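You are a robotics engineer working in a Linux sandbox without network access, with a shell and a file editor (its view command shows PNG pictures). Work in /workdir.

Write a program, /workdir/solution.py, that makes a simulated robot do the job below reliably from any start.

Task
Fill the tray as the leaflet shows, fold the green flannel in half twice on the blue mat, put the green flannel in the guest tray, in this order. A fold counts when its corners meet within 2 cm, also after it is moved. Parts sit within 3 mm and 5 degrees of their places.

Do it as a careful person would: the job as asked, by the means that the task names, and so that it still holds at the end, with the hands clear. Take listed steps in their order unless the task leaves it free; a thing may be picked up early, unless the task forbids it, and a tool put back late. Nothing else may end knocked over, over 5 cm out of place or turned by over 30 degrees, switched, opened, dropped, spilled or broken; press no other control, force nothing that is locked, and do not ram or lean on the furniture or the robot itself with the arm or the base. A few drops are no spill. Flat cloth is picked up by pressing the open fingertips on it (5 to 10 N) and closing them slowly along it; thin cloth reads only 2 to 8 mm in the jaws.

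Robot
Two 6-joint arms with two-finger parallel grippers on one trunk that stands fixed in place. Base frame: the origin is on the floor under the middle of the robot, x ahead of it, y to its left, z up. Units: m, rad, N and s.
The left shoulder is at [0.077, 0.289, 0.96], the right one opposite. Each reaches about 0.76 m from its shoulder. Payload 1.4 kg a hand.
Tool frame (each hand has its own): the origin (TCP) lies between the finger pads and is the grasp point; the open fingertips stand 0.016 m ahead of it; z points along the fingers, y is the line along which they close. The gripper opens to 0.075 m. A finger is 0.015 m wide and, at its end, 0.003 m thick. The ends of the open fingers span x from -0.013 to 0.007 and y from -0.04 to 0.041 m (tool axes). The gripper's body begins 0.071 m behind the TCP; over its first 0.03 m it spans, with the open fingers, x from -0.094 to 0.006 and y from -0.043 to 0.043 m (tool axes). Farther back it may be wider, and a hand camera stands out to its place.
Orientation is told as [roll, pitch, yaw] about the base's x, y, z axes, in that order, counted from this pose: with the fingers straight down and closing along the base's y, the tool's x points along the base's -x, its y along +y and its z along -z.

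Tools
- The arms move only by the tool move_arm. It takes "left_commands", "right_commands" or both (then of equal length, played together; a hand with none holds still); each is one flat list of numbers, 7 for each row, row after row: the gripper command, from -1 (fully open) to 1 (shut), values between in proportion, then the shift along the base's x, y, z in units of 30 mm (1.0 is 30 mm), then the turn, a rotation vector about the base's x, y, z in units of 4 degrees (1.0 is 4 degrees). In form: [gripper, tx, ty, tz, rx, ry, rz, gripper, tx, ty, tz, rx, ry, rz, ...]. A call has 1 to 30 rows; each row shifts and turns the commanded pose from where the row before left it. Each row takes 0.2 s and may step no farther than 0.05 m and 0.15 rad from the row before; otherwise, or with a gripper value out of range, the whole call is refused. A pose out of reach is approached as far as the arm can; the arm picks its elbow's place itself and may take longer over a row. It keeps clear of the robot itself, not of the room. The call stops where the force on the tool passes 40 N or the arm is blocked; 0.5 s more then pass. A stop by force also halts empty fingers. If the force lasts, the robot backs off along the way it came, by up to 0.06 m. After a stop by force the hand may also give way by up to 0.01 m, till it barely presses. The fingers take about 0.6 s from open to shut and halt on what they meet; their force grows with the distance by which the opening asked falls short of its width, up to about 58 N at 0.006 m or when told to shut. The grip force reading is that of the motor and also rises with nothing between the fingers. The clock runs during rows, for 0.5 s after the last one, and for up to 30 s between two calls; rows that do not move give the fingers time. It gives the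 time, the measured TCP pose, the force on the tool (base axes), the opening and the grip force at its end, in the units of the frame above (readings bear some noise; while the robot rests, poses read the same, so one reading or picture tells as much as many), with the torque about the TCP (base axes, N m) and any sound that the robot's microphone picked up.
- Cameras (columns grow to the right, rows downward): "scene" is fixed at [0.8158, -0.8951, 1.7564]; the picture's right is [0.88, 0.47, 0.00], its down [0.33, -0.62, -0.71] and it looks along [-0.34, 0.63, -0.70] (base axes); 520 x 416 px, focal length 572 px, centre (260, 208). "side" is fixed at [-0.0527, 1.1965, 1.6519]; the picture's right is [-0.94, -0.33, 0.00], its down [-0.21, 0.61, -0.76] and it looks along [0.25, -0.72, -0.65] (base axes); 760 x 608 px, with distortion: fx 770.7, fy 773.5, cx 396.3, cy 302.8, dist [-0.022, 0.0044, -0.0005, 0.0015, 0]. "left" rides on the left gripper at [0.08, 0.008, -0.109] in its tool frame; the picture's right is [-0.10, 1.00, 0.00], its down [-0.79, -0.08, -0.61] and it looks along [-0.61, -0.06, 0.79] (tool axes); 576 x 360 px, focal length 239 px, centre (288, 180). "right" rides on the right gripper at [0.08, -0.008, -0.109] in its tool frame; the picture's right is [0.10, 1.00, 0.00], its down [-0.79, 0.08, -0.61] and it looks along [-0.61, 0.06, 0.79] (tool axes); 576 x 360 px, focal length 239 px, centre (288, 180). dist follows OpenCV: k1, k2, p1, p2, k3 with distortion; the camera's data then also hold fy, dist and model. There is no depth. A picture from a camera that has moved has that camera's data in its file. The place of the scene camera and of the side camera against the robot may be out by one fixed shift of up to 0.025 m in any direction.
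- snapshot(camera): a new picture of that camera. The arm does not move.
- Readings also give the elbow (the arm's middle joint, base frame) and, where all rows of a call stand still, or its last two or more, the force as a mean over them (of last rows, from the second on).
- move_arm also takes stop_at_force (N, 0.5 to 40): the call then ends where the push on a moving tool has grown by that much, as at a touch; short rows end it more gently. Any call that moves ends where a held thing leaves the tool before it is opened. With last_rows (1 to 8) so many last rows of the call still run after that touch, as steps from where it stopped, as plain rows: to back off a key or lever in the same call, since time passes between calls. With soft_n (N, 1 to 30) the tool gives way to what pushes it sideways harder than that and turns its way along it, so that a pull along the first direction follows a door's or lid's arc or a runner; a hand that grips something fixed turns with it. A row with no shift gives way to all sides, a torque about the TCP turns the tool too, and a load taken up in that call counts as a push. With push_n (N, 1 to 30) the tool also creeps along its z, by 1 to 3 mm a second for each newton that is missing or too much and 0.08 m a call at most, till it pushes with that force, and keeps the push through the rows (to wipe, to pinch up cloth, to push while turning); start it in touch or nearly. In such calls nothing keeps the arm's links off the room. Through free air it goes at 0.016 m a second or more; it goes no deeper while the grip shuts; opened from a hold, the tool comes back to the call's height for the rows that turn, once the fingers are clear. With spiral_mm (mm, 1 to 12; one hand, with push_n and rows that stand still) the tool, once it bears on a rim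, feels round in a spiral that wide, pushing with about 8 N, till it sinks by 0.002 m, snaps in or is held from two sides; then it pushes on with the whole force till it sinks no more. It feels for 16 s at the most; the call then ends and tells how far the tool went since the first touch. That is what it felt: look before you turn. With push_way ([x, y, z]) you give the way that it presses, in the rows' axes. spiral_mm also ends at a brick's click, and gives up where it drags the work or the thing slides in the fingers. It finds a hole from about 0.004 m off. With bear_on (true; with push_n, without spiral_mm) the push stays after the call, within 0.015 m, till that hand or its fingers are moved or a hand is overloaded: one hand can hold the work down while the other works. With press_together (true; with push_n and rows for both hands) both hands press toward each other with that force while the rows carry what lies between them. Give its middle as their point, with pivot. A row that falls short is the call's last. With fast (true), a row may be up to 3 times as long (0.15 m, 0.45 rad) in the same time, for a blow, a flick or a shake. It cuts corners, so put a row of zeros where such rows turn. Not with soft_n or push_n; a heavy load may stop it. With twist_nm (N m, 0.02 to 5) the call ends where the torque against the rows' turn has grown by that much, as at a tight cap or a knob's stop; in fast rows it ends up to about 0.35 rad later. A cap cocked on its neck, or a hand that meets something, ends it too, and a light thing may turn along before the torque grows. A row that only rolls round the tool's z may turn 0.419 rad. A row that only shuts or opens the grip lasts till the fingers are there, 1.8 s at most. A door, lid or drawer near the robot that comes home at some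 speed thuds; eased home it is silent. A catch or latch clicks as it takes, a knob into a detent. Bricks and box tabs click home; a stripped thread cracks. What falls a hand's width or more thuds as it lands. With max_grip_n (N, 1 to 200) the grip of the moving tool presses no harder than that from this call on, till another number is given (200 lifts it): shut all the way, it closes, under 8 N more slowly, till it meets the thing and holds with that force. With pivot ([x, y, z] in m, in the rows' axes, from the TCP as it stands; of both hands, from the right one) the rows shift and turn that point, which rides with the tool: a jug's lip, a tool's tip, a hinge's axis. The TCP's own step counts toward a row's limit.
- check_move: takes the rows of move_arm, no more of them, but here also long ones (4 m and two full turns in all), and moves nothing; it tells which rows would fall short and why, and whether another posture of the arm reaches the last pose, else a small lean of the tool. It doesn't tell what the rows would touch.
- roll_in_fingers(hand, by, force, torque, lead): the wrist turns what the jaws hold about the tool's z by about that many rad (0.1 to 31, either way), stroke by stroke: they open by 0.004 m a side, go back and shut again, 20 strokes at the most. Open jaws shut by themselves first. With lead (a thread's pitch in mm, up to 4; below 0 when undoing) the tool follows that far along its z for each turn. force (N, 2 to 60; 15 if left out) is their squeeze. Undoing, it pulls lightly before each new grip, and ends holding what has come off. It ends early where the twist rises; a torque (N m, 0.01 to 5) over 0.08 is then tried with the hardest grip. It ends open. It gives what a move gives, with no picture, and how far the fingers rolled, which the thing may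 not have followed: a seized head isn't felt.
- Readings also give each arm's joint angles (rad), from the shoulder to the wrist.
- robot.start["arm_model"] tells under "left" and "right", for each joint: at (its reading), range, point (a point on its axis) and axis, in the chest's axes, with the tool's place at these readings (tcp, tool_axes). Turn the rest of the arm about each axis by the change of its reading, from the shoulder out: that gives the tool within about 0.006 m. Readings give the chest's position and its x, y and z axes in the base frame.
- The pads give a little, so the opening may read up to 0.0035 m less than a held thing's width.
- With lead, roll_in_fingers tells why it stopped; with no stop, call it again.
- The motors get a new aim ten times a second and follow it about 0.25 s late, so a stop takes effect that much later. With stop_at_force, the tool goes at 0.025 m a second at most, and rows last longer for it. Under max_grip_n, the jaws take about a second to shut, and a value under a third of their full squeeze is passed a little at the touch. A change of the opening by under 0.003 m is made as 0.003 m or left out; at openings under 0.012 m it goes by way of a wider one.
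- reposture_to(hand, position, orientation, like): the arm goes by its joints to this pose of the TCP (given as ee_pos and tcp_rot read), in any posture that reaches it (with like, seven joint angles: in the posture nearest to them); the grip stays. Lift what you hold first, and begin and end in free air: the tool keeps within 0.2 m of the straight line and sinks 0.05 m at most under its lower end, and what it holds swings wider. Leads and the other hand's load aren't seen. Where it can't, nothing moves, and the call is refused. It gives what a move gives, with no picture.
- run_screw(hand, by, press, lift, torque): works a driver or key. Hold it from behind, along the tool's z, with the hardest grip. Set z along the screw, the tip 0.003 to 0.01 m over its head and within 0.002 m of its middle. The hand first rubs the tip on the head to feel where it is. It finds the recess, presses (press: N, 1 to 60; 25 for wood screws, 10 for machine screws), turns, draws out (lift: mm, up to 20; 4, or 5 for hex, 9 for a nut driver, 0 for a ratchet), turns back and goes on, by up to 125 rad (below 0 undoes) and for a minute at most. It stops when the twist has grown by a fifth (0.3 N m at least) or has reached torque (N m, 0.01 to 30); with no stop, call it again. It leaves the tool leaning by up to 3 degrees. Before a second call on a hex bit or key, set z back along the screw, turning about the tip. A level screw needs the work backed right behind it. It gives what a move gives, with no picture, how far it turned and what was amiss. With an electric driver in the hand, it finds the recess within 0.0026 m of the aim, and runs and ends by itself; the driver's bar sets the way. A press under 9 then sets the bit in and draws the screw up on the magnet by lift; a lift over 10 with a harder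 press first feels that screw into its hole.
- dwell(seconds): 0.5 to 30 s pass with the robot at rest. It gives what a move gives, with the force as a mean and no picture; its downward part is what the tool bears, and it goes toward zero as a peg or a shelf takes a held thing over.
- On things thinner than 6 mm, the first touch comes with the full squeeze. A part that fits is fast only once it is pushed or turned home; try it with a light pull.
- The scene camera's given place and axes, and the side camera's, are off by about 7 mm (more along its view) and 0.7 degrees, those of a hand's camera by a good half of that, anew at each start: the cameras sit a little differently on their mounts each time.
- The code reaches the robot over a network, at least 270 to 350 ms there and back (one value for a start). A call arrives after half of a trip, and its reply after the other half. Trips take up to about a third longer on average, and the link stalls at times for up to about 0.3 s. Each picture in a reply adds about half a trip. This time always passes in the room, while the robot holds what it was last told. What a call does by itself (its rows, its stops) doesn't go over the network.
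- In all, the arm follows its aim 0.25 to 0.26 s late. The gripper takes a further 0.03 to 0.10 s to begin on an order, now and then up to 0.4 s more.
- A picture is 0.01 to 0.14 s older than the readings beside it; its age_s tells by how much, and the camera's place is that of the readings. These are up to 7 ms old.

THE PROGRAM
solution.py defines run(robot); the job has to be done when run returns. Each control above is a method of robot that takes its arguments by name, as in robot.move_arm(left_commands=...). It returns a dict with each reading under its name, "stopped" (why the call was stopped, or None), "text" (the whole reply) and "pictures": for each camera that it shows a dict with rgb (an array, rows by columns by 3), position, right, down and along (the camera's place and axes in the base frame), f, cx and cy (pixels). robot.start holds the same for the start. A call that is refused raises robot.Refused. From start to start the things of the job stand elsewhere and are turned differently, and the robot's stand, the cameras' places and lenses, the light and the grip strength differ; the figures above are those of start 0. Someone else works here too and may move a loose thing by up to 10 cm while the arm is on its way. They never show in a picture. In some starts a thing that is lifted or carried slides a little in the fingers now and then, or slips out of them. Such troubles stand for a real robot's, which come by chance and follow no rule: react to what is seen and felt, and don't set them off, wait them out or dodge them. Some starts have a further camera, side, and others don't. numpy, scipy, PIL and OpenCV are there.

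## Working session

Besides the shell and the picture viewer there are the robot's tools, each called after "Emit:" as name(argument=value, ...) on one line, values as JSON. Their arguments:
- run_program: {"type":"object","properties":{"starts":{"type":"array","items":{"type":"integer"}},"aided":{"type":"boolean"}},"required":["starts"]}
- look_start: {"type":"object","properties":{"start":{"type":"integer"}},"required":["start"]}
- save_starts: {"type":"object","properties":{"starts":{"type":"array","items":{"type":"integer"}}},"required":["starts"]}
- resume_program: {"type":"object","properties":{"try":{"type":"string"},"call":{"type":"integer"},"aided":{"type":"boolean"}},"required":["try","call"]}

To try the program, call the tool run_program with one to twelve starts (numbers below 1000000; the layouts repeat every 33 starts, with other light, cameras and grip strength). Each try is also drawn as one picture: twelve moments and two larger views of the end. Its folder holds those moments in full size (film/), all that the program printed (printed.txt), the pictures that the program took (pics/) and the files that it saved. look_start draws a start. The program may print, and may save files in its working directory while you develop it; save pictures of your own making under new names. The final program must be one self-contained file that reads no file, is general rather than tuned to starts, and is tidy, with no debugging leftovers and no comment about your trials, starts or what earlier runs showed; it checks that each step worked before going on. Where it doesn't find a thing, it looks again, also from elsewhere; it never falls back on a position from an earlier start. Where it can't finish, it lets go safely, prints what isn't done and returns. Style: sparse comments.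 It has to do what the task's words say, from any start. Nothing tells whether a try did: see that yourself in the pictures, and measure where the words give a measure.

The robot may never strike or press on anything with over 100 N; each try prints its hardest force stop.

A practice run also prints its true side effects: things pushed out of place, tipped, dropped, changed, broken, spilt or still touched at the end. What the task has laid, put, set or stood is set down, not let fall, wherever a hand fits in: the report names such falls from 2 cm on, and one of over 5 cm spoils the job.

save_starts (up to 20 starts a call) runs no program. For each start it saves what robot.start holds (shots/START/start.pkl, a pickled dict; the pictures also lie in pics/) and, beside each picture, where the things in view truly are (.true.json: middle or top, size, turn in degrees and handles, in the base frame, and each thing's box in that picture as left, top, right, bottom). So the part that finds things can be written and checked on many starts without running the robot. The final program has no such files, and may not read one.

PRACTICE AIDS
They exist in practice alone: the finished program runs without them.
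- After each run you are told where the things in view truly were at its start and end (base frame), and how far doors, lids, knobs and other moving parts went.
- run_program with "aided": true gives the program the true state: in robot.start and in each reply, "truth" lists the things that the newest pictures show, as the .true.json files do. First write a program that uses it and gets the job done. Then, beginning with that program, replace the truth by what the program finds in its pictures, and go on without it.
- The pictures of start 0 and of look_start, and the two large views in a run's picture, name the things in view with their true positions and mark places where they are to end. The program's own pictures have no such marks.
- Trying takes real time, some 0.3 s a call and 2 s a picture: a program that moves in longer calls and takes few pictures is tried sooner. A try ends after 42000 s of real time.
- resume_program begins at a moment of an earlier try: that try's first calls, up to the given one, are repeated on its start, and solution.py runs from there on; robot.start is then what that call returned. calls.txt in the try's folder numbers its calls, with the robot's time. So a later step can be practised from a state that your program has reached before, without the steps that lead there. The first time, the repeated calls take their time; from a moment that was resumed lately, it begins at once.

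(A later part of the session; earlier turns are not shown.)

```bash
cd /workdir; cat src/kin.py src/cam.py src/world.py
```

```text
"""Fill the guest tray, then flatten the flannel, fold it twice and lay it in the tray."""
import contextlib
import copy
import functools
import itertools

import cv2
import numpy as np
from scipy import ndimage
from scipy.spatial.transform import Rotation as Rot

TABLE = 0.74
UP = np.array([0.0, 0.0, 1.0])


class Trouble(Exception):
    pass


# ---------------------------------------------------------------- geometry

def rx(a):
    c, s = np.cos(a), np.sin(a)
    return np.array([[1, 0, 0], [0, c, -s], [0, s, c]])


def ry(a):
    c, s = np.cos(a), np.sin(a)
    return np.array([[c, 0, s], [0, 1, 0], [-s, 0, c]])


def rz(a):
    c, s = np.cos(a), np.sin(a)
    return np.array([[c, -s, 0], [s, c, 0], [0, 0, 1]])


def turn(vec):
    return cv2.Rodrigues(np.array(vec, float))[0]


def turn_vec(R):
    return Rot.from_matrix(R).as_rotvec()


def wrap(a, period=2 * np.pi):
    return (a + period / 2) % period - period / 2


def norm(v):
    return np.linalg.norm(v, axis=-1)


def unit(v):
    return v / (norm(v)[..., None] + 1e-12)


def cross(a, b):
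    return a[..., [1, 2, 0]] * b[..., [2, 0, 1]] - a[..., [2, 0, 1]] * b[..., [1, 2, 0]]


def bearing(v):
    return np.arctan2(v[1], v[0])


def at(xy, z):
    return np.array([xy[0], xy[1], z])


def compose(a, b):
    return a[0] + a[1] @ b[0], a[1] @ b[1]


def invert(a):
    return -a[1].T @ a[0], a[1].T


def carry(pose, points):
    return np.asarray(points) @ pose[1].T + pose[0]


def nudged(pose, twist):
    return pose[0] + twist[:3], turn(twist[3:6]) @ pose[1]


def shifted(pose, shift):
    return pose[0] + shift, pose[1]


def gap(a, b):
    return np.r_[a[0] - b[0], turn_vec(a[1] @ b[1].T)]


def between(a, b, share):
    return nudged(a, gap(b, a) * share)


def flat_pose(xy_yaw, z=TABLE):
    return at(xy_yaw, z), rz(xy_yaw[2])


# ---------------------------------------------------------------- arms

DOWN = np.diag([-1.0, 1.0, -1.0])
SIDE = {'left': 1.0, 'right': -1.0}
Q_LOW = np.array([-2.583, -1.536, 0.035, -1.536, 0.035, -2.059])
Q_HIGH = np.array([3.019, 2.059, 3.054, 1.536, 3.107, 2.059])
UPPER, FORE, FORE_BEND, WRIST = 0.264, np.hypot(0.245, 0.06), np.arctan2(0.06, 0.245), 0.074
TCP_FROM_WRIST = np.array([0.044, 0.0, 0.1663])
LINK_MASS = np.array([1.5, 1.0, 0.47, 0.4, 0.6])
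JOINT_STIFFNESS = np.array([130.0, 78.0, 135.0, 24.0, 50.0, 20.0])
JAW = 0.075
TIP = 0.016


def tool_rot(heading, lean, spin=0.0):
    """Fingers down, leaning forward along the heading, then spun about their own line."""
    return rz(heading) @ ry(-lean) @ rz(spin) @ DOWN


def tip_of(pose):
    return pose[0] + TIP * pose[1][:, 2]


def tip_pose(tip, R):
    return np.asarray(tip, float) - TIP * R[:, 2], R


def arm_base(hand):
    return np.array([0.06, 0.3 * SIDE[hand], 0.96])


def chain(hand, q):
    s = -SIDE[hand]
    R1 = rz(s * q[0])
    shoulder = arm_base(hand) + 0.02 * R1[:, 0]
    elbow = shoulder + UPPER * (R1 @ ry(q[1]))[:, 2]
    wrist = elbow + FORE * (R1 @ ry(q[1] + q[2] - FORE_BEND))[:, 2]
    R4 = R1 @ ry(q[1] + q[2] + q[3] - np.pi)
    centre = wrist - WRIST * R4[:, 2]
    R5 = R4 @ rx(-s * (q[4] - np.pi / 2))
    R = R5 @ rz(-s * q[5]) @ DOWN
    points = np.array([arm_base(hand), shoulder, elbow, wrist, centre, centre])
    axes = np.array([s * UP, R1[:, 1], R1[:, 1], R1[:, 1], -s * R4[:, 0], -s * R5[:, 2]])
    return (centre + R @ TCP_FROM_WRIST, R), points, axes


def fk(hand, q):
    return chain(hand, q)[0]


def ik(hand, pose):
    p, R = pose
    s = -SIDE[hand]
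    c = p - R @ TCP_FROM_WRIST - arm_base(hand)
    yaw = bearing(c)
    M = rz(-yaw) @ R @ DOWN
    side = -np.arcsin(min(1.0, max(-1.0, M[1, 2])))
    pitch = np.arctan2(M[0, 2], M[2, 2])
    spin = np.arctan2(M[1, 0], M[1, 1])
    r = np.hypot(c[0], c[1]) - 0.02 + WRIST * np.sin(pitch)
    z = c[2] + WRIST * np.cos(pitch)
    bend = (r * r + z * z - UPPER ** 2 - FORE ** 2) / (2 * UPPER * FORE)
    if abs(bend) > 1:
        return None
    bend = np.arccos(bend)
    lift = np.arctan2(r, z) - np.arctan2(FORE * np.sin(bend), UPPER + FORE * np.cos(bend))
    elbow = bend + FORE_BEND
    return np.array([s * yaw, lift, elbow, wrap(pitch + np.pi - lift - elbow), np.pi / 2 - s * side, -s * spin])


def slack(q):
    """How far the joints are from their ends and from the stretched elbow."""
    if q is None:
        return -1.0
    return min((q - Q_LOW).min(), (Q_HIGH - q).min(), (q[2] - FORE_BEND - 0.2) / 2)


def gravity_torques(tool, points, axes):
    R = tool[1]
    centres = np.vstack([(points[1:4] + points[2:5]) / 2, points[4] + 0.02 * R[:, 2], points[4] + R @ [0.01, 0, 0.08]])
    arms = centres[None] - points[:, None]
    torques = 9.8 * LINK_MASS * (arms[..., 0] * axes[:, None, 1] - arms[..., 1] * axes[:, None, 0])
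    return np.triu(torques, -1).sum(1)


# An arm's errors: joint zeros, sag per N m, play, then the twists of its foot and of its tool.
FLAW_MEAN = np.r_[np.radians([0, 0, 0, 0, 0, 0, 0, 0.04, 0.04, 0.38, 1.2, 0, -0.11, 0, 0, 0, -0.06, 0]),
                  0.008, 0, 0, np.radians([0, -1.0, 0]), np.zeros(6)]
FLAW_SPREAD = np.r_[np.radians([0.7, 0.5, 0.5, 2.5, 2.5, 2.5, 0.01, 0.04, 0.06, 0.15, 0.5, 0.01, 0.06, 0.04, 0.05, 0.05, 0.05, 0.06]),
                    0.012, 0.008, 0.004, np.radians([0.4, 0.7, 0.7]), np.full(3, 0.0012), np.radians([0.3, 0.3, 0.3])]
MOST_STRAIN = 0.165


def jacobian(tool, points, axes):
    return np.hstack([cross(axes, tool[0] - points), axes]).T


def strain(hand, flaws, q):
    """The joint turns that stand for the foot's twist, and their derivative by it."""
    tool, points, axes = chain(hand, q)
    foot = np.eye(6)
    foot[:3, 3:] = cross(np.eye(3), tool[0] - points[0]).T
    by_foot = np.linalg.solve(jacobian(tool, points, axes), foot)
    turns = by_foot @ flaws[18:24]
    k = np.abs(turns).argmax()
    if abs(turns[k]) <= MOST_STRAIN:
        return turns, by_foot
    share = MOST_STRAIN / abs(turns[k])
    return share * turns, share * (by_foot - np.outer(turns, by_foot[k]) / turns[k])


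def flawed(hand, flaws, read, q, sense):
    """The tool's true pose for a read one, and its derivative by the flaws."""
    links = chain(hand, q)
    load = gravity_torques(*links)
    slipped = q + flaws[:6] + flaws[6:12] * load + flaws[12:18] * sense
    turns, by_foot = strain(hand, flaws, slipped)
    true = chain(hand, slipped + turns)
    p, R = compose(compose(true[0], compose(invert(links[0]), read)), (flaws[24:27], turn(flaws[27:30])))
    joints = jacobian(*links)
    return (p, R), np.hstack([joints, joints * load, joints * sense, jacobian(*true) @ by_foot, np.kron(np.eye(2), R)])


def joints_for(hand, flaws, pose):
    """The joint readings that put the tool truly there, or None."""
    q = true = ik(hand, compose(pose, invert((flaws[24:27], turn(flaws[27:30])))))
    if q is None:
        return None
    for _ in range(3):
        q = true - strain(hand, flaws, q)[0]
    return q - flaws[:6] - flaws[6:12] * gravity_torques(*chain(hand, q))


# A finger's slices in the tool's frame: z, x of its far edge, thickness.
FINGER = np.array([[0.016, -0.007, 0.0035], [-0.011, -0.030, 0.008], [-0.025, -0.044, 0.014],
                   [-0.040, -0.066, 0.020], [-0.048, -0.095, 0.023], [-0.071, -0.095, 0.025]])
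FINGER_NEAR = 0.006


def finger_corners(opening, side):
    return np.array([[[x, side * (opening / 2 + y), z] for x in (far, FINGER_NEAR) for y in (0, thick)] for z, far, thick in FINGER])


# ---------------------------------------------------------------- pictures

def sample(image, uv):
    flat = np.clip(uv, -9e3, 9e3).astype(np.float32).reshape(-1, 2)
    grid = np.resize(flat, (len(flat) // 1024 + 1, 1024, 2))
    out = cv2.remap(image, grid, None, cv2.INTER_LINEAR, borderMode=cv2.BORDER_REPLICATE)
    return out.reshape(-1, *image.shape[2:])[:len(flat)].reshape(uv.shape[:-1] + image.shape[2:])


def slopes(image, blur):
    soft = cv2.GaussianBlur(image, (0, 0), blur)
    return np.dstack([cv2.Sobel(soft, -1, 1, 0), cv2.Sobel(soft, -1, 0, 1)]) / 8


def across(image, uv, normals, reach):
    """Profiles of an image across edge points, in quarter pixels, and their offsets."""
    offsets = np.arange(-reach - 1.5, reach + 1.51, 0.25)
    along = normals[:, ::-1] * [1, -1]
    line = uv[:, None] + offsets[:, None] * normals[:, None]
    return sum(sample(image, line + k * along[:, None]) for k in (-1, 0, 1)) / 3, offsets


def rises(profiles):
    return 4 * ndimage.gaussian_filter1d(profiles, 2.5, axis=1, order=1)


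def peaks(strength, offsets):
    """Where along each profile the strength peaks, and how high; 0 if it does so at an end."""
    strength, offsets = strength[:, 5:-5], offsets[5:-5]
    best = strength.argmax(1)
    i = np.clip(best, 1, len(offsets) - 2)
    a, b, c = (strength[np.arange(len(i)), i + k] for k in (-1, 0, 1))
    return offsets[i] + 0.125 * np.clip((a - c) / np.minimum(a - 2 * b + c, -1e-9), -1, 1), b * (best == i)


class View:
    def __init__(self, picture):
        self.rgb = np.ascontiguousarray(picture['rgb'], np.uint8)
        self.focal = np.array([picture['f'], picture.get('fy', picture['f'])], float)
        self.centre = np.array([picture['cx'], picture['cy']], float) - 0.5
        if np.any(picture.get('dist', 0)):
            K = np.vstack([np.c_[np.diag(self.focal), self.centre], UP])
            self.rgb = cv2.undistort(self.rgb, K, np.array(picture['dist'], float))
        axes = np.array([picture['right'], picture['down'], picture['along']]).T
        self.given = self.pose = np.array(picture['position'], float), Rot.from_matrix(axes).as_matrix()
        self.colour = self.rgb.astype(np.float32) + 4
        self.light = self.colour[..., 0] + self.colour[..., 1]
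        self.blue = (self.colour[..., 2] - self.colour[..., 0]) / (1.5 * np.percentile(self.colour[::4, ::4], 75))
        self.free = np.ones(self.rgb.shape[:2], np.uint8)

    def lens(self):
        """A copy without the pixels."""
        bare = copy.copy(self)
        bare.rgb = bare.colour = bare.light = bare.blue = bare.free = bare.hues = None
        return bare

    def local(self, points, pose=None):
        p, R = pose or self.pose
        return (np.asarray(points) - p) @ R

    def project(self, points, pose=None):
        c = self.local(points, pose)
        return c[..., :2] / np.maximum(c[..., 2:], 1e-3) * self.focal + self.centre

    def rays(self, uv):
        xy = (np.asarray(uv, float) - self.centre) / self.focal
        return np.concatenate([xy, np.ones_like(xy[..., :1])], -1) @ self.pose[1].T

    def on_plane(self, uv, z):
        d = self.rays(uv)
        return self.pose[0] + d * ((z - self.pose[0][2]) / np.minimum(d[..., 2:], -1e-6))

    def sees(self, uv, border=3):
        h, w = self.free.shape
        u, v = np.moveaxis(np.round(np.clip(uv, -9e3, 9e3)).astype(int), -1, 0)
        inside = (u >= border) & (u < w - border) & (v >= border) & (v < h - border)
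        return inside & (self.free[np.clip(v, 0, h - 1), np.clip(u, 0, w - 1)] > 0)

    def normals(self, points, tangents, pose=None):
        t = unit(self.project(points + 1e-4 * tangents, pose) - self.project(points, pose))
        return t[:, ::-1] * [-1, 1]

    def pull(self, points, normals, pose=None):
        """How far points move along their picture normals per metre that they move in the room."""
        c = self.local(points, pose)
        n = normals * self.focal / c[:, 2:]
        return np.c_[n, -(n * c[:, :2]).sum(1) / c[:, 2]] @ (pose or self.pose)[1].T

    def hull(self, points, pose=None, grow=0):
        mask = np.zeros_like(self.free)
        corners = cv2.convexHull(np.round(np.clip(self.project(points, pose), -3e3, 3e3) * 8).astype(np.int32))
        cv2.fillConvexPoly(mask, corners, 1, shift=3)
        if grow:
            cv2.polylines(mask, [corners], True, 1, 2 * grow, shift=3)
        return mask > 0

    def mask_gripper(self, mount, opening):
        for side in (-1, 1):
            slices = finger_corners(opening, side)
            for pair in zip(slices, slices[1:]):
                self.free[self.hull(np.vstack(pair), mount, 2)] = 0
        body = list(itertools.product((-0.095, 0.008), (-0.046, 0.046), (-0.058, -0.1)))
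        self.free[self.hull(body, mount, 2)] = 0


# Edges of the open fingers as their camera sees them, in mm in the tool's frame.
FINGER_EDGES = np.array([
    [5.1, -39.8, 15.8, 5.1, -44.5, -10.8], [5.3, -44.2, -10.9, 5.6, -59.4, -47.8], [-6.5, -37.2, 15.4, 2.3, -37.5, 16.2],
    [-44.7, -38.8, -27.8, -4.9, -36.7, 16.7], [5.5, 38.6, 15.9, -3.7, 38.1, 14.7], [-5.2, 37.6, 15.8, -52.6, 40.5, -37.2],
    [5.1, 45.7, -11.1, 5.0, 41.0, 15.7], [5.5, 62.8, -53.2, 5.3, 45.4, -11.2], [5.2, -38.4, 15.1, 7.1, -40.3, 14.1],
    [5.8, 41.1, 15.3, 4.3, 38.4, 15.7], [11.9, -56.3, -55.6, 3.6, -61.8, -67.6], [7.7, 61.3, -60.0, 7.5, 61.1, -53.9]]) / 1000


def fit_mount(views, mount):
    """The camera's true pose in the tool's frame, from the outline of the open fingers."""
    view, image = views[0], np.mean([v.light for v in views], 0)
    spans = [(e[:3], e[3:], np.linspace(0.15, 0.85, max(3, int(norm(e[3:] - e[:3]) / 0.003)))) for e in FINGER_EDGES]
    points = np.vstack([a + shares[:, None] * (b - a) for a, b, shares in spans])
    normals = view.normals(points, np.vstack([np.tile(unit(b - a), (len(shares), 1)) for a, b, shares in spans]), mount)
    shifts = np.array(list(itertools.product(np.arange(-0.011, 0.0111, 0.001), repeat=3)))
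    slope = sample(slopes(np.sqrt(image), 2), view.project(points[::2] - shifts[:, None], mount))
    twist = np.r_[shifts[np.clip((slope * normals[::2]).sum(-1), -0.15, 0.35).sum(1).argmax()], 0, 0, 0]
    prior = np.diag(0.2 / np.repeat([0.004, 0.004], 3) ** 2)
    for reach in (4, 4, 3, 3, 2, 2, 2):
        pose = nudged(mount, twist)
        profiles, offsets = across(image, view.project(points, pose), normals, reach)
        miss, strength = peaks(rises(profiles), offsets)
        weight = (strength > 10) / (1 + (miss / (0.2 * reach)) ** 2)
        pull = view.pull(points, normals, pose)
        J = -np.c_[pull, cross(points - pose[0], pull)]
        twist = twist + np.linalg.solve(J.T * weight @ J + prior, J.T @ (weight * miss) - prior @ twist)
    return nudged(mount, twist)


# ---------------------------------------------------------------- tray and mat

TRAY_HALF, TRAY_HIGH = np.array([0.165, 0.108]), 0.028
BAY, BAY_HALF, BAY_FLOOR = np.array([-0.057, 0.0]), 0.1, 0.008
HOLES = [((0.139, 0.078), 0.016), ((0.139, 0.026), 0.016), ((0.139, -0.026), 0.016), ((0.139, -0.078), 0.013)]
POT_SEAT, DISH_SEAT = (0.081, -0.056), (0.081, 0.048)
POT_FLOOR, DISH_FLOOR, HOLE_FLOOR = 0.015, 0.021, 0.008
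MAT_HALF = np.array([0.21, 0.28])
MAT_HUES = np.array([0.158, -0.174])
RIM, FOOT, HOLE, HEM = range(4)


def circle(centre, radius, count):
    a = np.arange(count) * 2 * np.pi / count
    normals = np.c_[np.cos(a), np.sin(a)]
    return np.array(centre) + radius * normals, normals


def oblong(centre, half, step, cut=0.004):
    points, normals = [], []
    for n in np.array([(1.0, 0.0), (-1.0, 0.0), (0.0, 1.0), (0.0, -1.0)]):
        along = np.abs(n[::-1])
        length = along @ half - cut
        for t in np.linspace(-length, length, int(2 * length / step)):
            points.append(centre + n * half + t * along)
            normals.append(n)
    return np.array(points), np.array(normals)


def table_edges():
    """Rows of: point, the way its wall faces, kind, and the hole or seat that it belongs to."""
    rows = []

    def add(outline, facing, z, kind, seat=-1):
        points, normals = outline
        rows.append(np.c_[points, np.full(len(points), z), facing * normals, np.tile([0, kind, seat], (len(points), 1))])

    for k, (centre, radius) in enumerate(HOLES):
        add(circle(centre, radius - 0.00015, 24), -1, TRAY_HIGH, HOLE, k)
    for seat, outline, facing, floor in ((4, circle(POT_SEAT, 0.0249, 36), -1, POT_FLOOR),
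                                         (5, oblong(DISH_SEAT, np.array([0.028, 0.04]), 0.004), -1, DISH_FLOOR),
                                         (-1, oblong(BAY, np.full(2, BAY_HALF), 0.006, 0.008), -1, BAY_FLOOR),
                                         (-1, oblong((0, 0), TRAY_HALF, 0.007), 1, 0.0)):
        add(outline, facing, TRAY_HIGH, RIM, seat)
        add(outline, facing, floor, FOOT, seat)
    add(oblong((0, 0), MAT_HALF + 0.0001, 0.011), 1, 0.0003, HEM)
    return np.vstack(rows)


EDGES = table_edges()
EDGE_KIND, EDGE_SEAT = EDGES[:, 6].astype(int), EDGES[:, 7].astype(int)
ON_MAT = EDGE_KIND == HEM


def placed_edges(tray, mat, chosen=slice(None)):
    rows, on_mat = EDGES[chosen], ON_MAT[chosen, None]
    points = np.where(on_mat, carry(flat_pose(mat), rows[:, :3]), carry(flat_pose(tray), rows[:, :3]))
    return points, np.where(on_mat, rows[:, 3:6] @ rz(mat[2]).T, rows[:, 3:6] @ rz(tray[2]).T)


def scan_table(view, on_mat, centre, span):
    """Search a picture for the mat or the tray; gives x, y, yaw and how well it matched."""
    step, pad = 0.003, 130
    count = (np.array(span) / step).astype(int)
    xs, ys = (c + step * np.arange(-n - pad, n + pad + 1) for c, n in zip(centre, count))
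    z = TABLE + (0 if on_mat else TRAY_HIGH)
    uv = view.project(np.stack(np.broadcast_arrays(xs[:, None], ys[None], z), -1))
    plan = sample(view.blue if on_mat else np.log(view.light), uv)
    slope = slopes(plan, 1.6 if on_mat else 1.0)[..., ::-1] * view.sees(uv, 6)[..., None]
    slope /= np.maximum(norm(slope), 0.035 if on_mat else 0.08)[..., None]
    rows = EDGES[ON_MAT if on_mat else (EDGE_KIND == RIM) | (EDGE_KIND == HOLE)][::2]
    best = (-np.inf, None)
    for yaw in np.radians(np.arange(-20, 20.1, 2.5)):
        points, facing = rows[:, :3] @ rz(yaw).T, rows[:, 3:6] @ rz(yaw).T
        shown = (facing @ unit(view.pose[0] - at(centre, z)) > 0.15) | (rows[:, 6] >= HOLE)
        score = 0
        for (i, j), n in zip(np.round(points[shown, :2] / step).astype(int) + pad, facing[shown, :2].astype(np.float32)):
            window = slope[i:i + 2 * count[0] + 1, j:j + 2 * count[1] + 1]
            score = score - window[..., 0] * n[0] - window[..., 1] * n[1]
        i, j = np.unravel_index(score.argmax(), score.shape)
        best = max(best, (score[i, j] / shown.sum(), (xs[i + pad], ys[j + pad], yaw)))
    return np.array(best[1]), best[0]


def is_wood(rgb):
    r, g, b = np.moveaxis(rgb, -1, 0)
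    return (r > 1.25 * b) & (g > 0.52 * r) & (g < 0.97 * r) & (g > 1.08 * b)


def expected_edges(view, pose, tray, mat, hidden):
    points, facing = placed_edges(tray, mat)
    uv = view.project(points, pose)
    shown = ((facing * unit(pose[0] - points)).sum(1) > 0.15) | (EDGE_KIND >= HOLE)
    chosen = np.flatnonzero(shown & view.sees(uv, 4) & (view.local(points, pose)[:, 2] > 0.03) & ~hidden)
    normals = view.normals(points[chosen], cross(UP, facing[chosen]), pose)
    outward = ((view.project(points + 1e-4 * facing, pose) - uv)[chosen] * normals).sum(1) > 0
    return chosen, uv[chosen], normals * np.where(outward == (EDGE_KIND[chosen] == FOOT), 1, -1)[:, None]


def find_edges(view, chosen, uv, normals, reach):
    hem = ON_MAT[chosen]
    light, offsets = across(view.light, uv, normals, reach)
    blue = across(view.blue, uv, normals, reach)[0]
    miss, strength = peaks(rises(np.where(hem[:, None], 1.5 * blue, light / light.mean(1, keepdims=True))), offsets)
    uv = uv + normals * miss[:, None]
    good = (strength > 0.08) & is_wood(sample(view.colour, uv + normals * np.where(hem, -2.5, 2.0)[:, None]))
    return chosen[good], uv[good], normals[good]


def edge_misfit(view, pose, tray, mat, found):
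    """Misses in pixels, and their derivatives by the camera's twist, the tray's and the mat's place."""
    chosen, uv, normals = found
    points = placed_edges(tray, mat, chosen)[0]
    pull = view.pull(points, normals, pose)
    places = [np.c_[pull[:, :2], cross(points - at(place, 0), pull)[:, 2]] * (ON_MAT[chosen, None] == is_mat)
              for place, is_mat in ((tray, False), (mat, True))]
    return ((uv - view.project(points, pose)) * normals).sum(1), np.c_[-pull, -cross(points - pose[0], pull), *places]


def edge_weights(miss, scale):
    return 1 / (2.5 * scale) ** 2 / (1 + (miss / scale) ** 2) ** 2


def match_edges(view, pose, tray, mat, spread, hidden):
    """The likeliest twist of the camera and shifts of tray and mat, and the edges that bear it out."""
    chosen, uv, normals = expected_edges(view, pose, tray, mat, hidden)
    if len(chosen) < 25:
        return None
    info = np.linalg.inv(spread)
    J = edge_misfit(view, pose, tray, mat, (chosen, uv, normals))[1]
    doubt = np.sqrt(np.percentile((J @ spread * J).sum(1), 80))
    guesses, reaches = [np.zeros(12)], (4, 3, 2, 2)
    if doubt > 2:
        reaches = (9, 7, 5, 4, 3, 2, 2)
        guesses += likely_guesses(view, pose, tray, mat, spread, chosen, normals, min(doubt / 3, 5))
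    best = None
    for x in guesses:
        for reach in reaches:
            seen = expected_edges(view, nudged(pose, x), tray + x[6:9], mat + x[9:], hidden)
            if len(seen[0]) < 15:
                break
            found = find_edges(view, *seen, reach)
            for scale in (reach / 2, reach / 3, reach / 4):
                miss, J = edge_misfit(view, nudged(pose, x), tray + x[6:9], mat + x[9:], found)
                weight = edge_weights(miss, scale)
                x = x + np.linalg.solve(J.T * weight @ J + info, J.T @ (weight * miss) - info @ x)
        else:
            close = np.abs(miss) < 0.6
            merit = close.sum() - 0.2 * len(seen[0]) - x @ info @ x
            if best is None or merit > best[0]:
                best = merit, x, tuple(a[np.abs(miss) < 1.2] for a in found), seen[0], found[0][close]
    return best and best[1:]


def likely_guesses(view, pose, tray, mat, spread, chosen, normals, blur):
    keep = EDGE_KIND[chosen] != FOOT
    chosen, normals = chosen[keep][::2], normals[keep][::2]
    points = placed_edges(tray, mat, chosen)[0]
    slope = np.dstack([slopes(np.log(view.light), blur), slopes(1.5 * view.blue, blur)]) * view.free[..., None]
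    rng = np.random.default_rng(0)
    xs = rng.multivariate_normal(np.zeros(12), 1.3 * spread, 4000)
    for narrowing in (0.3, 0.15, None):
        moves = np.where(ON_MAT[chosen, None], xs[:, None, 9:11], xs[:, None, 6:8])
        offsets = points + np.pad(moves, ((0, 0), (0, 0), (0, 1))) - (pose[0] + xs[:, None, :3])
        c = offsets @ (Rot.from_rotvec(xs[:, 3:6]).as_matrix() @ pose[1])
        uv = c[..., :2] / np.maximum(c[..., 2:], 1e-3) * view.focal + view.centre
        g = sample(slope, uv)
        g = (np.where(ON_MAT[chosen, None], g[..., 2:], g[..., :2]) * normals).sum(-1)
        order = np.argsort(-(np.clip(g * blur, -0.05, 0.12) * view.sees(uv)).sum(1))
        if narrowing:
            xs = np.repeat(xs[order[:60]], 40, 0) + narrowing * rng.multivariate_normal(np.zeros(12), spread, 2400)
    picked = []
    for k in order[:400]:
        if len(picked) < 5 and all(norm(uv[k] - uv[j]).mean() > 5 for j in picked):
            picked.append(k)
    return list(xs[picked])


def met_enough(match, count, share):
    return len(match[3]) > max(count, share * len(match[2]))


class World:
    """The arms' flaws and the places of mat and tray, fitted to all hand pictures so far."""

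    JITTER = np.diag(np.repeat([0.0005, 0.0012], 3) ** 2)
    ASTRAY = np.diag([0.006, 0.006, 0.006, 0.012, 0.012, 0.012, 0.004, 0.004, 0.02, 1e-5, 1e-5, 1e-5]) ** 2
    FLAWS = {'left': slice(0, 30), 'right': slice(30, 60)}

    def __init__(self, tray, mat):
        self.mean = np.r_[FLAW_MEAN, FLAW_MEAN, mat, tray]
        self.x = self.mean.copy()
        places = np.kron(np.ones((2, 2)), np.diag([0.02, 0.02, 0.015]) ** 2) + np.diag([0.005, 0.005, 0.015] * 2) ** 2
        self.prior = np.zeros((66, 66))
        self.prior[:60, :60], self.prior[60:, 60:] = np.diag(np.tile(FLAW_SPREAD, 2) ** -2), np.linalg.inv(places)
        self.spread = np.linalg.inv(self.prior)
        self.sightings = []
        self.filled = set()

    @property
    def mat(self):
        return self.x[60:63]

    @property
    def tray(self):
        return self.x[-3:]

    def flaws(self, hand):
        return self.x[self.FLAWS[hand]]

    def tray_may_move(self, by, to=None):
        n = len(self.x)
        start = self.tray if to is None else to
        self.mean = np.r_[self.mean, self.mean[-3:] + start - self.tray]
        self.x = np.r_[self.x, start]
        self.prior = np.pad(self.prior, (0, 3))
        self.prior[n - 3:, n - 3:] += np.kron([[1, -1], [-1, 1]], np.diag(np.array([by, by, 4 * by]) ** -2.0))
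        self.solve(1)

    def camera(self, view, tray_at):
        """A hand camera's pose as the fit has it, and the derivative of it, tray and mat by the state."""
        tool, by_flaws = flawed(view.hand, self.flaws(view.hand), *view.state)
        pose = compose(tool, view.mount)
        by_flaws[:3] += cross(by_flaws[3:].T, pose[0] - tool[0]).T
        D = np.zeros((12, len(self.x)))
        D[:6, self.FLAWS[view.hand]] = by_flaws
        D[6:9, tray_at:tray_at + 3] = D[9:, 60:63] = np.eye(3)
        return pose, D

    def hidden(self):
        return np.isin(EDGE_SEAT, list(self.filled))

    def sight(self, view):
        """Place a hand's view by the edges in it and learn from it; tells the share of the tray's edges that were met."""
        view.pose, D = self.camera(view, len(self.x) - 3)
        known = D @ self.spread @ D.T
        match = match_edges(view, view.pose, self.tray, self.mat, known + np.pad(self.JITTER, (0, 6)), self.hidden())
        if match is None:
            return None
        if met_enough(match, 25, 0.33):
            self.learn(view, match, known + np.pad(self.JITTER, (0, 6)))
        elif len(match[2]) > 100:
            wider = match_edges(view, view.pose, self.tray, self.mat, known + self.ASTRAY, self.hidden())
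            if wider and met_enough(wider, 60, 0.45):
                match = wider
                self.tray_may_move(0.004)
                self.learn(view, match, known + self.ASTRAY)
        on_tray, met = ((~ON_MAT[edges]).sum() for edges in match[2:])
        return met / on_tray if on_tray > 60 else None

    def learn(self, view, match, spread):
        tray_at, x = len(self.x) - 3, match[0]
        self.x = self.x + self.spread @ self.camera(view, tray_at)[1].T @ np.linalg.solve(spread, x)
        own = gap(nudged(view.pose, x), self.camera(view, tray_at)[0])
        self.sightings.append([view.lens(), match[1], tray_at, own])
        self.solve(4 if len(self.sightings) < 15 else 2)
        view.pose = nudged(self.camera(view, tray_at)[0], self.sightings[-1][3])

    def solve(self, rounds):
        steady = np.linalg.inv(self.JITTER)
        for _ in range(rounds):
            H, g, backs = self.prior.copy(), self.prior @ (self.mean - self.x), []
            for view, found, tray_at, own in self.sightings:
                pose, D = self.camera(view, tray_at)
                miss, J = edge_misfit(view, nudged(pose, own), self.x[tray_at:tray_at + 3], self.mat, found)
                weight = edge_weights(miss, 0.5)
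                A, b = J.T * weight @ J, J.T @ (weight * miss)
                K = np.linalg.inv(A[:6, :6] + steady)
                alone = K @ (b[:6] - steady @ own)
                H += D.T @ (A - A[:, :6] @ K @ A[:6]) @ D
                g += D.T @ (b - A[:, :6] @ alone)
                backs.append((alone, K @ A[:6] @ D))
            self.spread = np.linalg.inv(H)
            step = self.spread @ g
            self.x = self.x + step
            for sighting, (alone, follow) in zip(self.sightings, backs):
                sighting[3] = sighting[3] + alone - follow @ step
```

```bash
cd /workdir; cat src/rig.py src/setup.py
```

```text
# ---------------------------------------------------------------- room to move

def box_distance(points, pose, half):
    d = np.abs((points - pose[0]) @ pose[1]) - half
    return norm(np.maximum(d, 0)) + np.minimum(d.max(-1), 0)


@functools.lru_cache(None)
def hand_balls(hand, opening):
    """The hand as balls (x, y, z, radius) in the tool's frame."""
    balls = []
    for z in (0.016, 0.012, 0.007, 0.0, -0.008, -0.016, -0.025, -0.033, -0.04, -0.048, -0.06, -0.07):
        far, thick = (np.interp(-z, -FINGER[:, 0], FINGER[:, k]) for k in (1, 2))
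        for x in np.linspace(far, FINGER_NEAR, 2 + int(-far / 0.009)):
            balls += [(x, side * (opening / 2 + y), z, 0.0) for side in (-1, 1) for y in (0, thick)]
    balls += [(x, y, z, 0.008) for x in np.linspace(-0.087, -0.002, 6) for y in np.linspace(-0.04, 0.04, 6) for z in (-0.066, -0.082)]
    balls += [(-0.044, 0, z, 0.035) for z in (-0.11, -0.14, -0.17)]
    balls += [(x, 0.006 * SIDE[hand], -0.117, 0.01) for x in (0.0, 0.015, 0.03, 0.045, 0.06)]
    return np.array(balls + [(0.085, 0.008 * SIDE[hand], -0.117, 0.024)])


def link_balls(hand, q):
    shoulder, elbow, wrist, centre = chain(hand, q)[1][1:5]
    balls = [np.r_[a + (b - a) * s, 0.04] for a, b in ((shoulder, elbow), (elbow, wrist)) for s in (0.4, 0.6, 0.8, 1.0)]
    return np.array(balls + [np.r_[wrist, 0.05], np.r_[centre, 0.05]])


BULKY_HAND = np.array([[-0.044, 0, -0.12, 0.04], [-0.044, 0, -0.07, 0.068], [-0.02, 0.025, -0.03, 0.035], [-0.02, -0.025, -0.03, 0.035],
                       [0, 0, 0, 0.025], [0.085, 0, -0.117, 0.034], [0.035, 0, -0.117, 0.025]])


def moved_balls(pose, balls):
    return np.c_[carry(pose, balls[:, :3]), balls[:, 3]]


PLATE = (np.array([0.0375, 0.0, 0.87]), np.eye(3)), np.array([0.1175, 0.42, 0.027])


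def robot_distance(points):
    d = box_distance(points, *PLATE) - 0.008
    for hand in SIDE:
        d = np.minimum(d, norm(points - arm_base(hand) + [0, 0, 0.02]) - 0.07)
    return d


def tray_distance(points, tray):
    local = (points - at(tray, TABLE)) @ rz(tray[2])
    xy, z = local[..., :2], local[..., 2]
    d = box_distance(local, (np.zeros(3), np.eye(3)), np.r_[TRAY_HALF, TRAY_HIGH])
    return np.maximum(d, np.minimum(BAY_HALF - np.abs(xy - BAY).max(-1), z - BAY_FLOOR))


def leaflet_distance(points, tray):
    x, y, z = np.moveaxis((points - at(tray, TABLE)) @ rz(tray[2]), -1, 0)
    return np.maximum(np.maximum(0.83 * (0.24 - x) + 0.56 * z, y - 0.23), z - 0.27)


def laundry_distance(points, mat):
    x, y, z = np.moveaxis((points - at(mat, TABLE)) @ rz(mat[2]), -1, 0)
    return np.maximum(z - 0.06, np.minimum(0.28 - y, np.maximum(0.2 - x, -y)))


# ---------------------------------------------------------------- the robot

PARKED = {hand: (np.array([0.24, 0.56 * SIDE[hand], 0.99]), tool_rot(0.9 * SIDE[hand], 0.2)) for hand in SIDE}


def spline(waypoints, lengths, pace):
    """Rows along a chain of legs, gentle at both ends; a leg is a function of its share."""
    ends = np.cumsum(lengths)
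    total = max(ends[-1], 1e-6)
    count = max(2, int(np.ceil(total / pace + min(2.0, total / pace * 2))))
    speed = np.minimum(np.minimum(np.arange(count) + 0.5, np.arange(count)[::-1] + 0.3) / 2, 1)
    out = []
    for s in np.cumsum(speed) / speed.sum() * total:
        k = min(np.searchsorted(ends, s), len(ends) - 1)
        out.append(waypoints[k](1 - (ends[k] - s) / max(lengths[k], 1e-9)))
    return out


def stride(a, b):
    d = gap(a, b)
    return max(norm(d[:3]), 0.3 * norm(d[3:]))


class Arm:
    STICK = np.array([0.003, 0.008, 0.007, 0.005, 0.005, 0.004])

    def __init__(self, hand, reading):
        self.hand = hand
        self.flaws = FLAW_MEAN
        self.sense = np.zeros(6)
        self.q = None
        self.hear(reading)
        self.aim, self.unsure = self.read, True
        self.load = np.zeros((0, 4))
        self.grip = 1 - 2 * min(self.opening / JAW, 1)
        self.given_mount = compose(invert(self.read), View(reading['pictures'][hand]).given)
        self.mount, self.mounts_read = self.given_mount, 1

    def hear(self, reading):
        get = lambda name: np.array(reading[f'{self.hand}_{name}'], float)
        q = np.delete(get('joint angles'), 2)
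        if self.q is not None:
            self.sense = np.clip(self.sense + (q - self.q) / 0.003 * (np.abs(q - self.q) > 0.0025), -1, 1)
        self.q = q
        self.read = get('ee_pos'), Rot.from_euler('xyz', get('tcp_rot')).as_matrix() @ DOWN
        self.opening, self.force = float(get('opening')), get('contact_force')

    @property
    def pose(self):
        return flawed(self.hand, self.flaws, self.read, self.q, self.sense)[0]

    def pose_at(self, q):
        return flawed(self.hand, self.flaws, fk(self.hand, q), q, np.zeros(6))[0]

    def joints_for(self, pose):
        return joints_for(self.hand, self.flaws, pose)

    def reaches(self, pose, margin=0.03):
        return slack(self.joints_for(pose)) > margin

    def command_for(self, pose):
        if not self.reaches(pose, -0.02):
            pose = self.leaning(pose, most=0.2, margin=-0.02)
        if pose is None:
            raise Trouble(f'the {self.hand} arm does not reach there')
        return fk(self.hand, self.joints_for(pose))

    def aimed_joints(self):
        q = ik(self.hand, self.aim)
        return self.q if q is None else q

    def aimed(self):
        return self.pose_at(self.aimed_joints())

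    def give(self, pose):
        """How far the fingertips yield upward per newton."""
        tool, points, axes = chain(self.hand, self.joints_for(pose))
        return (cross(axes, tip_of(tool) - points)[:, 2] ** 2 / JOINT_STIFFNESS).sum()

    def leaning(self, pose, toward=None, most=1.8, margin=0.04, least=0.0):
        """The pose, leant outward about its fingertips as far as it takes to reach it; None if that does not help."""
        way = rz(facing(self.hand, pose[0]) if toward is None else toward)
        for lean in np.arange(least, most, 0.025):
            leant = tip_pose(tip_of(pose), way @ ry(-lean) @ way.T @ pose[1])
            if self.reaches(leant, margin):
                return leant
        return None


class Rig:
    def __init__(self, robot):
        self.robot = robot
        self.arms = {hand: Arm(hand, robot.start) for hand in SIDE}
        self.cameras = [name for name in ('scene', 'side') if name in robot.start['pictures']]
        self.world = None
        self.things = []
        self.casts = {}
        self.stopped = None

    def call(self, control, **arguments):
        reply = getattr(self.robot, control)(**arguments)
        for arm in self.arms.values():
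            arm.hear(reply)
        self.stopped = reply['stopped']
        return reply

    def send(self, commands, grips=None, rest=0, **options):
        """Play commanded poses, hand by hand; true if the call was not stopped."""
        count = max(len(poses) for poses in commands.values()) + rest
        rows = {}
        for hand, poses in commands.items():
            arm = self.arms[hand]
            poses = [arm.aim] + list(poses)
            poses += poses[-1:] * (count + 1 - len(poses))
            grip = np.broadcast_to((grips or {}).get(hand, arm.grip), count)
            rows[hand] = np.c_[grip, [gap(b, a) for a, b in zip(poses, poses[1:])]]
            arm.aim, arm.grip = poses[-1], float(grip[-1])
        parts = np.max([np.maximum(norm(r[:, 1:4]) / 0.049, norm(r[:, 4:]) / 0.147) for r in rows.values()], 0).astype(int) + 1
        count = parts.sum()
        for hand, r in rows.items():
            rows[hand] = np.repeat(np.c_[r[:, 0], r[:, 1:] / parts[:, None] / np.repeat([0.03, np.radians(4)], 3)], parts, 0)
        for k in range(0, count, 30):
            reply = self.call('move_arm', **{f'{hand}_commands': r[k:k + 30].ravel().tolist() for hand, r in rows.items()}, **options)
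            lost = self.stopped or 'out of reach' in reply['text']
            if lost or 'push_n' in options:
                for hand in rows:
                    self.arms[hand].aim, self.arms[hand].unsure = self.arms[hand].read, not self.stopped
            if lost:
                return False
        return True

    def follow(self, paths, pace=0.04, grips=None, rest=0, **options):
        """Move the hands together along straight legs through true poses."""
        chains = {hand: [self.arms[hand].aimed()] + list(poses) for hand, poses in paths.items()}
        legs = range(max(map(len, chains.values())) - 1)
        lengths = [max(stride(c[k], c[k + 1]) for c in chains.values()) for k in legs]
        rows = spline([lambda s, k=k: {hand: between(c[k], c[k + 1], s) for hand, c in chains.items()} for k in legs], lengths, pace)
        return self.send({hand: [self.arms[hand].command_for(row[hand]) for row in rows] for hand in paths}, grips, rest, **options)

    def line(self, arm, *poses, pace=0.03, opening=None, **options):
        grips = None if opening is None else {arm.hand: 1 - 2 * opening / JAW}
        return self.follow({arm.hand: poses}, pace, grips, **options)

    def swing(self, arm, joints, pace=0.04, opening=None, **options):
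        """Move through joint postures."""
        if arm.unsure:
            self.anchor(arm)
        qs = [arm.aimed_joints()] + list(joints)
        dense = [a + (b - a) * s for a, b in zip(qs, qs[1:]) for s in np.linspace(0, 1, 8, endpoint=False)] + qs[-1:]
        poses = [fk(arm.hand, q) for q in dense]
        legs = [lambda s, a=a, b=b: fk(arm.hand, a + (b - a) * s) for a, b in zip(dense, dense[1:])]
        rows = spline(legs, [stride(a, b) for a, b in zip(poses, poses[1:])], pace)
        return self.send({arm.hand: rows}, None if opening is None else {arm.hand: 1 - 2 * opening / JAW}, **options)

    def anchor(self, arm):
        """Make the commanded pose a known one."""
        p, R = arm.aim = arm.read
        arm.unsure = False
        try:
            self.call('reposture_to', hand=arm.hand, position=p.tolist(), orientation=Rot.from_matrix(R @ DOWN).as_euler('xyz').tolist())
        except self.robot.Refused:
            pass

    def clearance(self, arm, qs, opening=None, table=True, ignore=(), load=True):
        """The least room that arm, hand and load have in these postures."""
        shape = hand_balls(arm.hand, round(max(arm.opening, 0) if opening is None else opening, 3))
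        shape = np.vstack([shape, arm.load]) if load else shape
        hand = np.vstack([moved_balls(arm.pose_at(q), shape) for q in qs])
        links = np.vstack([link_balls(arm.hand, q) for q in qs])
        balls = np.vstack([hand, links])
        points, tray = balls[:, :3], self.world.tray
        rooms = [tray_distance(points, tray), leaflet_distance(points, tray), laundry_distance(points, self.world.mat)]
        rooms += [thing.distance(points) for thing in self.things if thing not in ignore]
        other = next(a for a in self.arms.values() if a is not arm)
        other_links = link_balls(other.hand, other.q)
        rooms += [norm(points - b[:3]) - b[3] - 0.02 for b in np.vstack([moved_balls(other.pose, BULKY_HAND), other_links])]
        if table:
            rooms.append(points[:, 2] - TABLE)
        apart = norm(links[:, None, :3] - other_links[:, :3]).min() - 0.17
        return min((np.min(rooms, 0) - balls[:, 3]).min(), (robot_distance(hand[:, :3]) - hand[:, 3]).min(), apart)

    def way(self, arm, start, goal, opening=None):
        """Postures that lead from one to the other with room to spare, or None."""
        wanted = min(0.025, self.clearance(arm, [start], opening), self.clearance(arm, [goal], opening)) - 0.003

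        def raised(q, z, inward):
            p, R = arm.pose_at(q)
            p = at(p[:2] + inward * unit(arm_base(arm.hand)[:2] - p[:2]), max(p[2], TABLE + z))
            pose = arm.leaning((p, R), most=1.0)
            return pose and arm.joints_for(pose)

        routes = [[]]
        for inward, z in itertools.product((0, 0.06, -0.06), (0.1, 0.14, 0.18, 0.24, 0.3)):
            a, b = raised(start, z, inward), raised(goal, z, inward)
            routes += [[a], [b], [a, b]]
        for route in routes:
            if any(q is None for q in route):
                continue
            qs = [start] + route + [goal]
            steps = [max(2, int(stride(fk(arm.hand, a), fk(arm.hand, b)) / 0.015)) for a, b in zip(qs, qs[1:])]
            dense = [a + (b - a) * s for a, b, n in zip(qs, qs[1:], steps) for s in np.arange(1, n + 1) / n]
            if all(self.clearance(arm, dense[k::3], opening) > wanted for k in range(min(3, len(dense)))):
                return qs[1:]
        return None

    def travel(self, arm, pose, opening=None, pace=0.042, **options):
        goal = arm.joints_for(pose)
        if slack(goal) < 0:
            raise Trouble(f'the {arm.hand} arm does not reach there')
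        widest = max(arm.opening, opening or 0)
        route = self.way(arm, arm.aimed_joints(), goal, widest)
        if route is None:
            raise Trouble(f'no free way for the {arm.hand} arm')
        return self.swing(arm, route, pace, opening, **options)

    def park(self, arm):
        return self.travel(arm, PARKED[arm.hand])

    def jaws(self, arm, opening, rows=1, **options):
        grips = np.linspace(arm.grip, 1 - 2 * opening / JAW, rows + 1)[1:]
        return self.send({arm.hand: [arm.aim] * rows}, {arm.hand: grips}, **options)

    def settle(self, arm, pose, within=0.0007, tries=6, weights=(1, 1, 1)):
        """Work the joints against their friction till the tool rests at this pose."""
        for _ in range(tries):
            miss = gap(pose, arm.pose)
            if norm(miss[:3] * weights) < within and norm(miss[3:]) < 0.015:
                return True
            now, aimed = ik(arm.hand, arm.read), ik(arm.hand, arm.aim)
            wanted = ik(arm.hand, nudged(arm.read, miss))
            if now is None or aimed is None or wanted is None:
                return False
            error = wanted - now
            way = np.clip(error / np.array([0.001, 0.0015, 0.002, 0.003, 0.004, 0.008]), -1, 1)
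            way *= np.abs(way) > 0.6
            held = aimed - now
            lead = np.where(way > 0, np.maximum(held, 0.8 * Arm.STICK), np.where(way < 0, np.minimum(held, -0.8 * Arm.STICK), held))
            goal = fk(arm.hand, now + lead + 0.9 * error * (way != 0))
            if not self.send({arm.hand: [between(arm.aim, goal, 0.6), goal]}):
                return False
        return norm(gap(pose, arm.pose)[:3] * weights) < within

    def picture(self, camera):
        view = View(self.robot.snapshot(camera=camera)['pictures'][camera])
        view.camera = camera
        if camera in self.arms:
            arm = self.arms[camera]
            arm.mounts_read += 1
            arm.given_mount = between(arm.given_mount, compose(invert(arm.read), view.given), 1 / arm.mounts_read)
            view.hand, view.opening = camera, arm.opening
            view.state = compose(view.given, invert(arm.given_mount)), arm.q, arm.sense
        return view

    def place_view(self, view):
        arm = self.arms[view.hand]
        view.mount = arm.mount
        view.mask_gripper(arm.mount, view.opening)
        view.tray_met = self.world.sight(view)
        view.tool = compose(view.pose, invert(arm.mount))
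        self.balance(view)
        for arm in self.arms.values():
            arm.flaws = self.world.flaws(arm.hand)
        return view

    def balance(self, view):
        """Take out the camera's colour cast, as judged by the mat."""
        logs = np.log(cv2.GaussianBlur(view.colour, (0, 0), 0.8))
        hues = logs[..., 1:2] - logs[..., ::2]
        spots = np.array(list(itertools.product(np.linspace(-0.95, 0.95, 40), repeat=2))) * MAT_HALF
        spots = carry(flat_pose(self.world.mat), np.c_[spots, np.zeros(len(spots))])
        uv = view.project(spots[view.local(spots)[:, 2] > 0.05])
        found = sample(hues, np.vstack([uv[view.sees(uv)], [0, 0]]))[:-1]
        found = found[found[:, 0] - found[:, 1] > 0.2]
        casts = self.casts.setdefault(view.camera, [])
        if len(found) > 150:
            casts.append(np.median(found, 0) - MAT_HUES)
        view.hues = hues - (np.median(casts, 0) if casts else np.zeros(2)).astype(np.float32)

    def look(self, arm):
        return self.place_view(self.picture(arm.hand))

    def inspect(self, arm, target, distance, leans=(0.0, 1.2), swerves=(0, 0.5, -0.5), spin=0.0, opening=JAW):
        """Look at a place from as steeply above as the arm can."""
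        for lean, swerve in itertools.product(np.arange(*leans, 0.1), swerves):
            pose = watching(arm.hand, target, distance, lean, spin, swerve)
            q = arm.joints_for(pose)
            if slack(q) > 0.05 and self.clearance(arm, [q], opening) > 0.02:
                self.travel(arm, pose, opening)
                return self.look(arm)
        raise Trouble(f'the {arm.hand} hand finds no place to look from')


def facing(hand, point):
    return bearing(point[:2] - arm_base(hand)[:2])


def watching(hand, target, distance, lean, spin=0.0, swerve=0.0, off_axis=0.33):
    """The tool pose whose camera sees the target from that far, in the clear part of its picture."""
    R = tool_rot(facing(hand, target) + swerve, lean, spin)
    return target - R @ (np.array([0.08, 0, -0.109]) + distance * np.array([-np.sin(off_axis), 0, np.cos(off_axis)])), R


# ---------------------------------------------------------------- getting the bearings

def get_bearings(rig):
    """Find mat and tray, and learn from them where the hands and their cameras truly are."""
    for hand, arm in rig.arms.items():
        rig.swing(arm, [ik(hand, PARKED[hand])], opening=JAW)
    views = [rig.picture(camera) for camera in rig.cameras]
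    scans = [(scan_table(v, False, (0.45, 0.0), (0.25, 0.3)), scan_table(v, True, (0.47, 0.35), (0.25, 0.4))) for v in views]
    (tray, _), (mat, _) = max(scans, key=lambda scan: scan[0][1] + scan[1][1])
    rig.world = World(tray, mat)
    for hand, arm in rig.arms.items():
        for k, (offset, distance, lean, spin, swerve) in enumerate((((0.0, 0.06), 0.36, 0.15, 0, 0), ((0.03, 0.0), 0.3, 0.2, 0.9, -0.3),
                                                                    ((0.0, 0.05), 0.3, 0.2, -0.9, 0.3), ((0.06, 0.0), 0.27, 0.55, 0, 0))):
            for more in np.arange(0, 0.6, 0.1):
                pose = watching(hand, at(rig.world.tray[:2] + offset, TABLE + 0.02), distance, lean + more, spin, swerve)
                pose[0][2] = max(pose[0][2], 0.9)
                if arm.reaches(pose, 0.08):
                    break
            rig.swing(arm, [arm.joints_for(pose)], rest=1)
            view = rig.picture(hand)
            if k == 0:
                arm.mount = fit_mount([view, View(rig.robot.start['pictures'][hand])], arm.given_mount)
            rig.place_view(view)
        stretched = np.array([-SIDE[hand] * facing(hand, rig.world.tray) - 0.25, 0.95, 0.6, 1.43, np.pi / 2, 0.0])
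        rig.swing(arm, [stretched], rest=1)
        rig.look(arm)
        rig.swing(arm, [ik(hand, PARKED[hand])])
    return views
```

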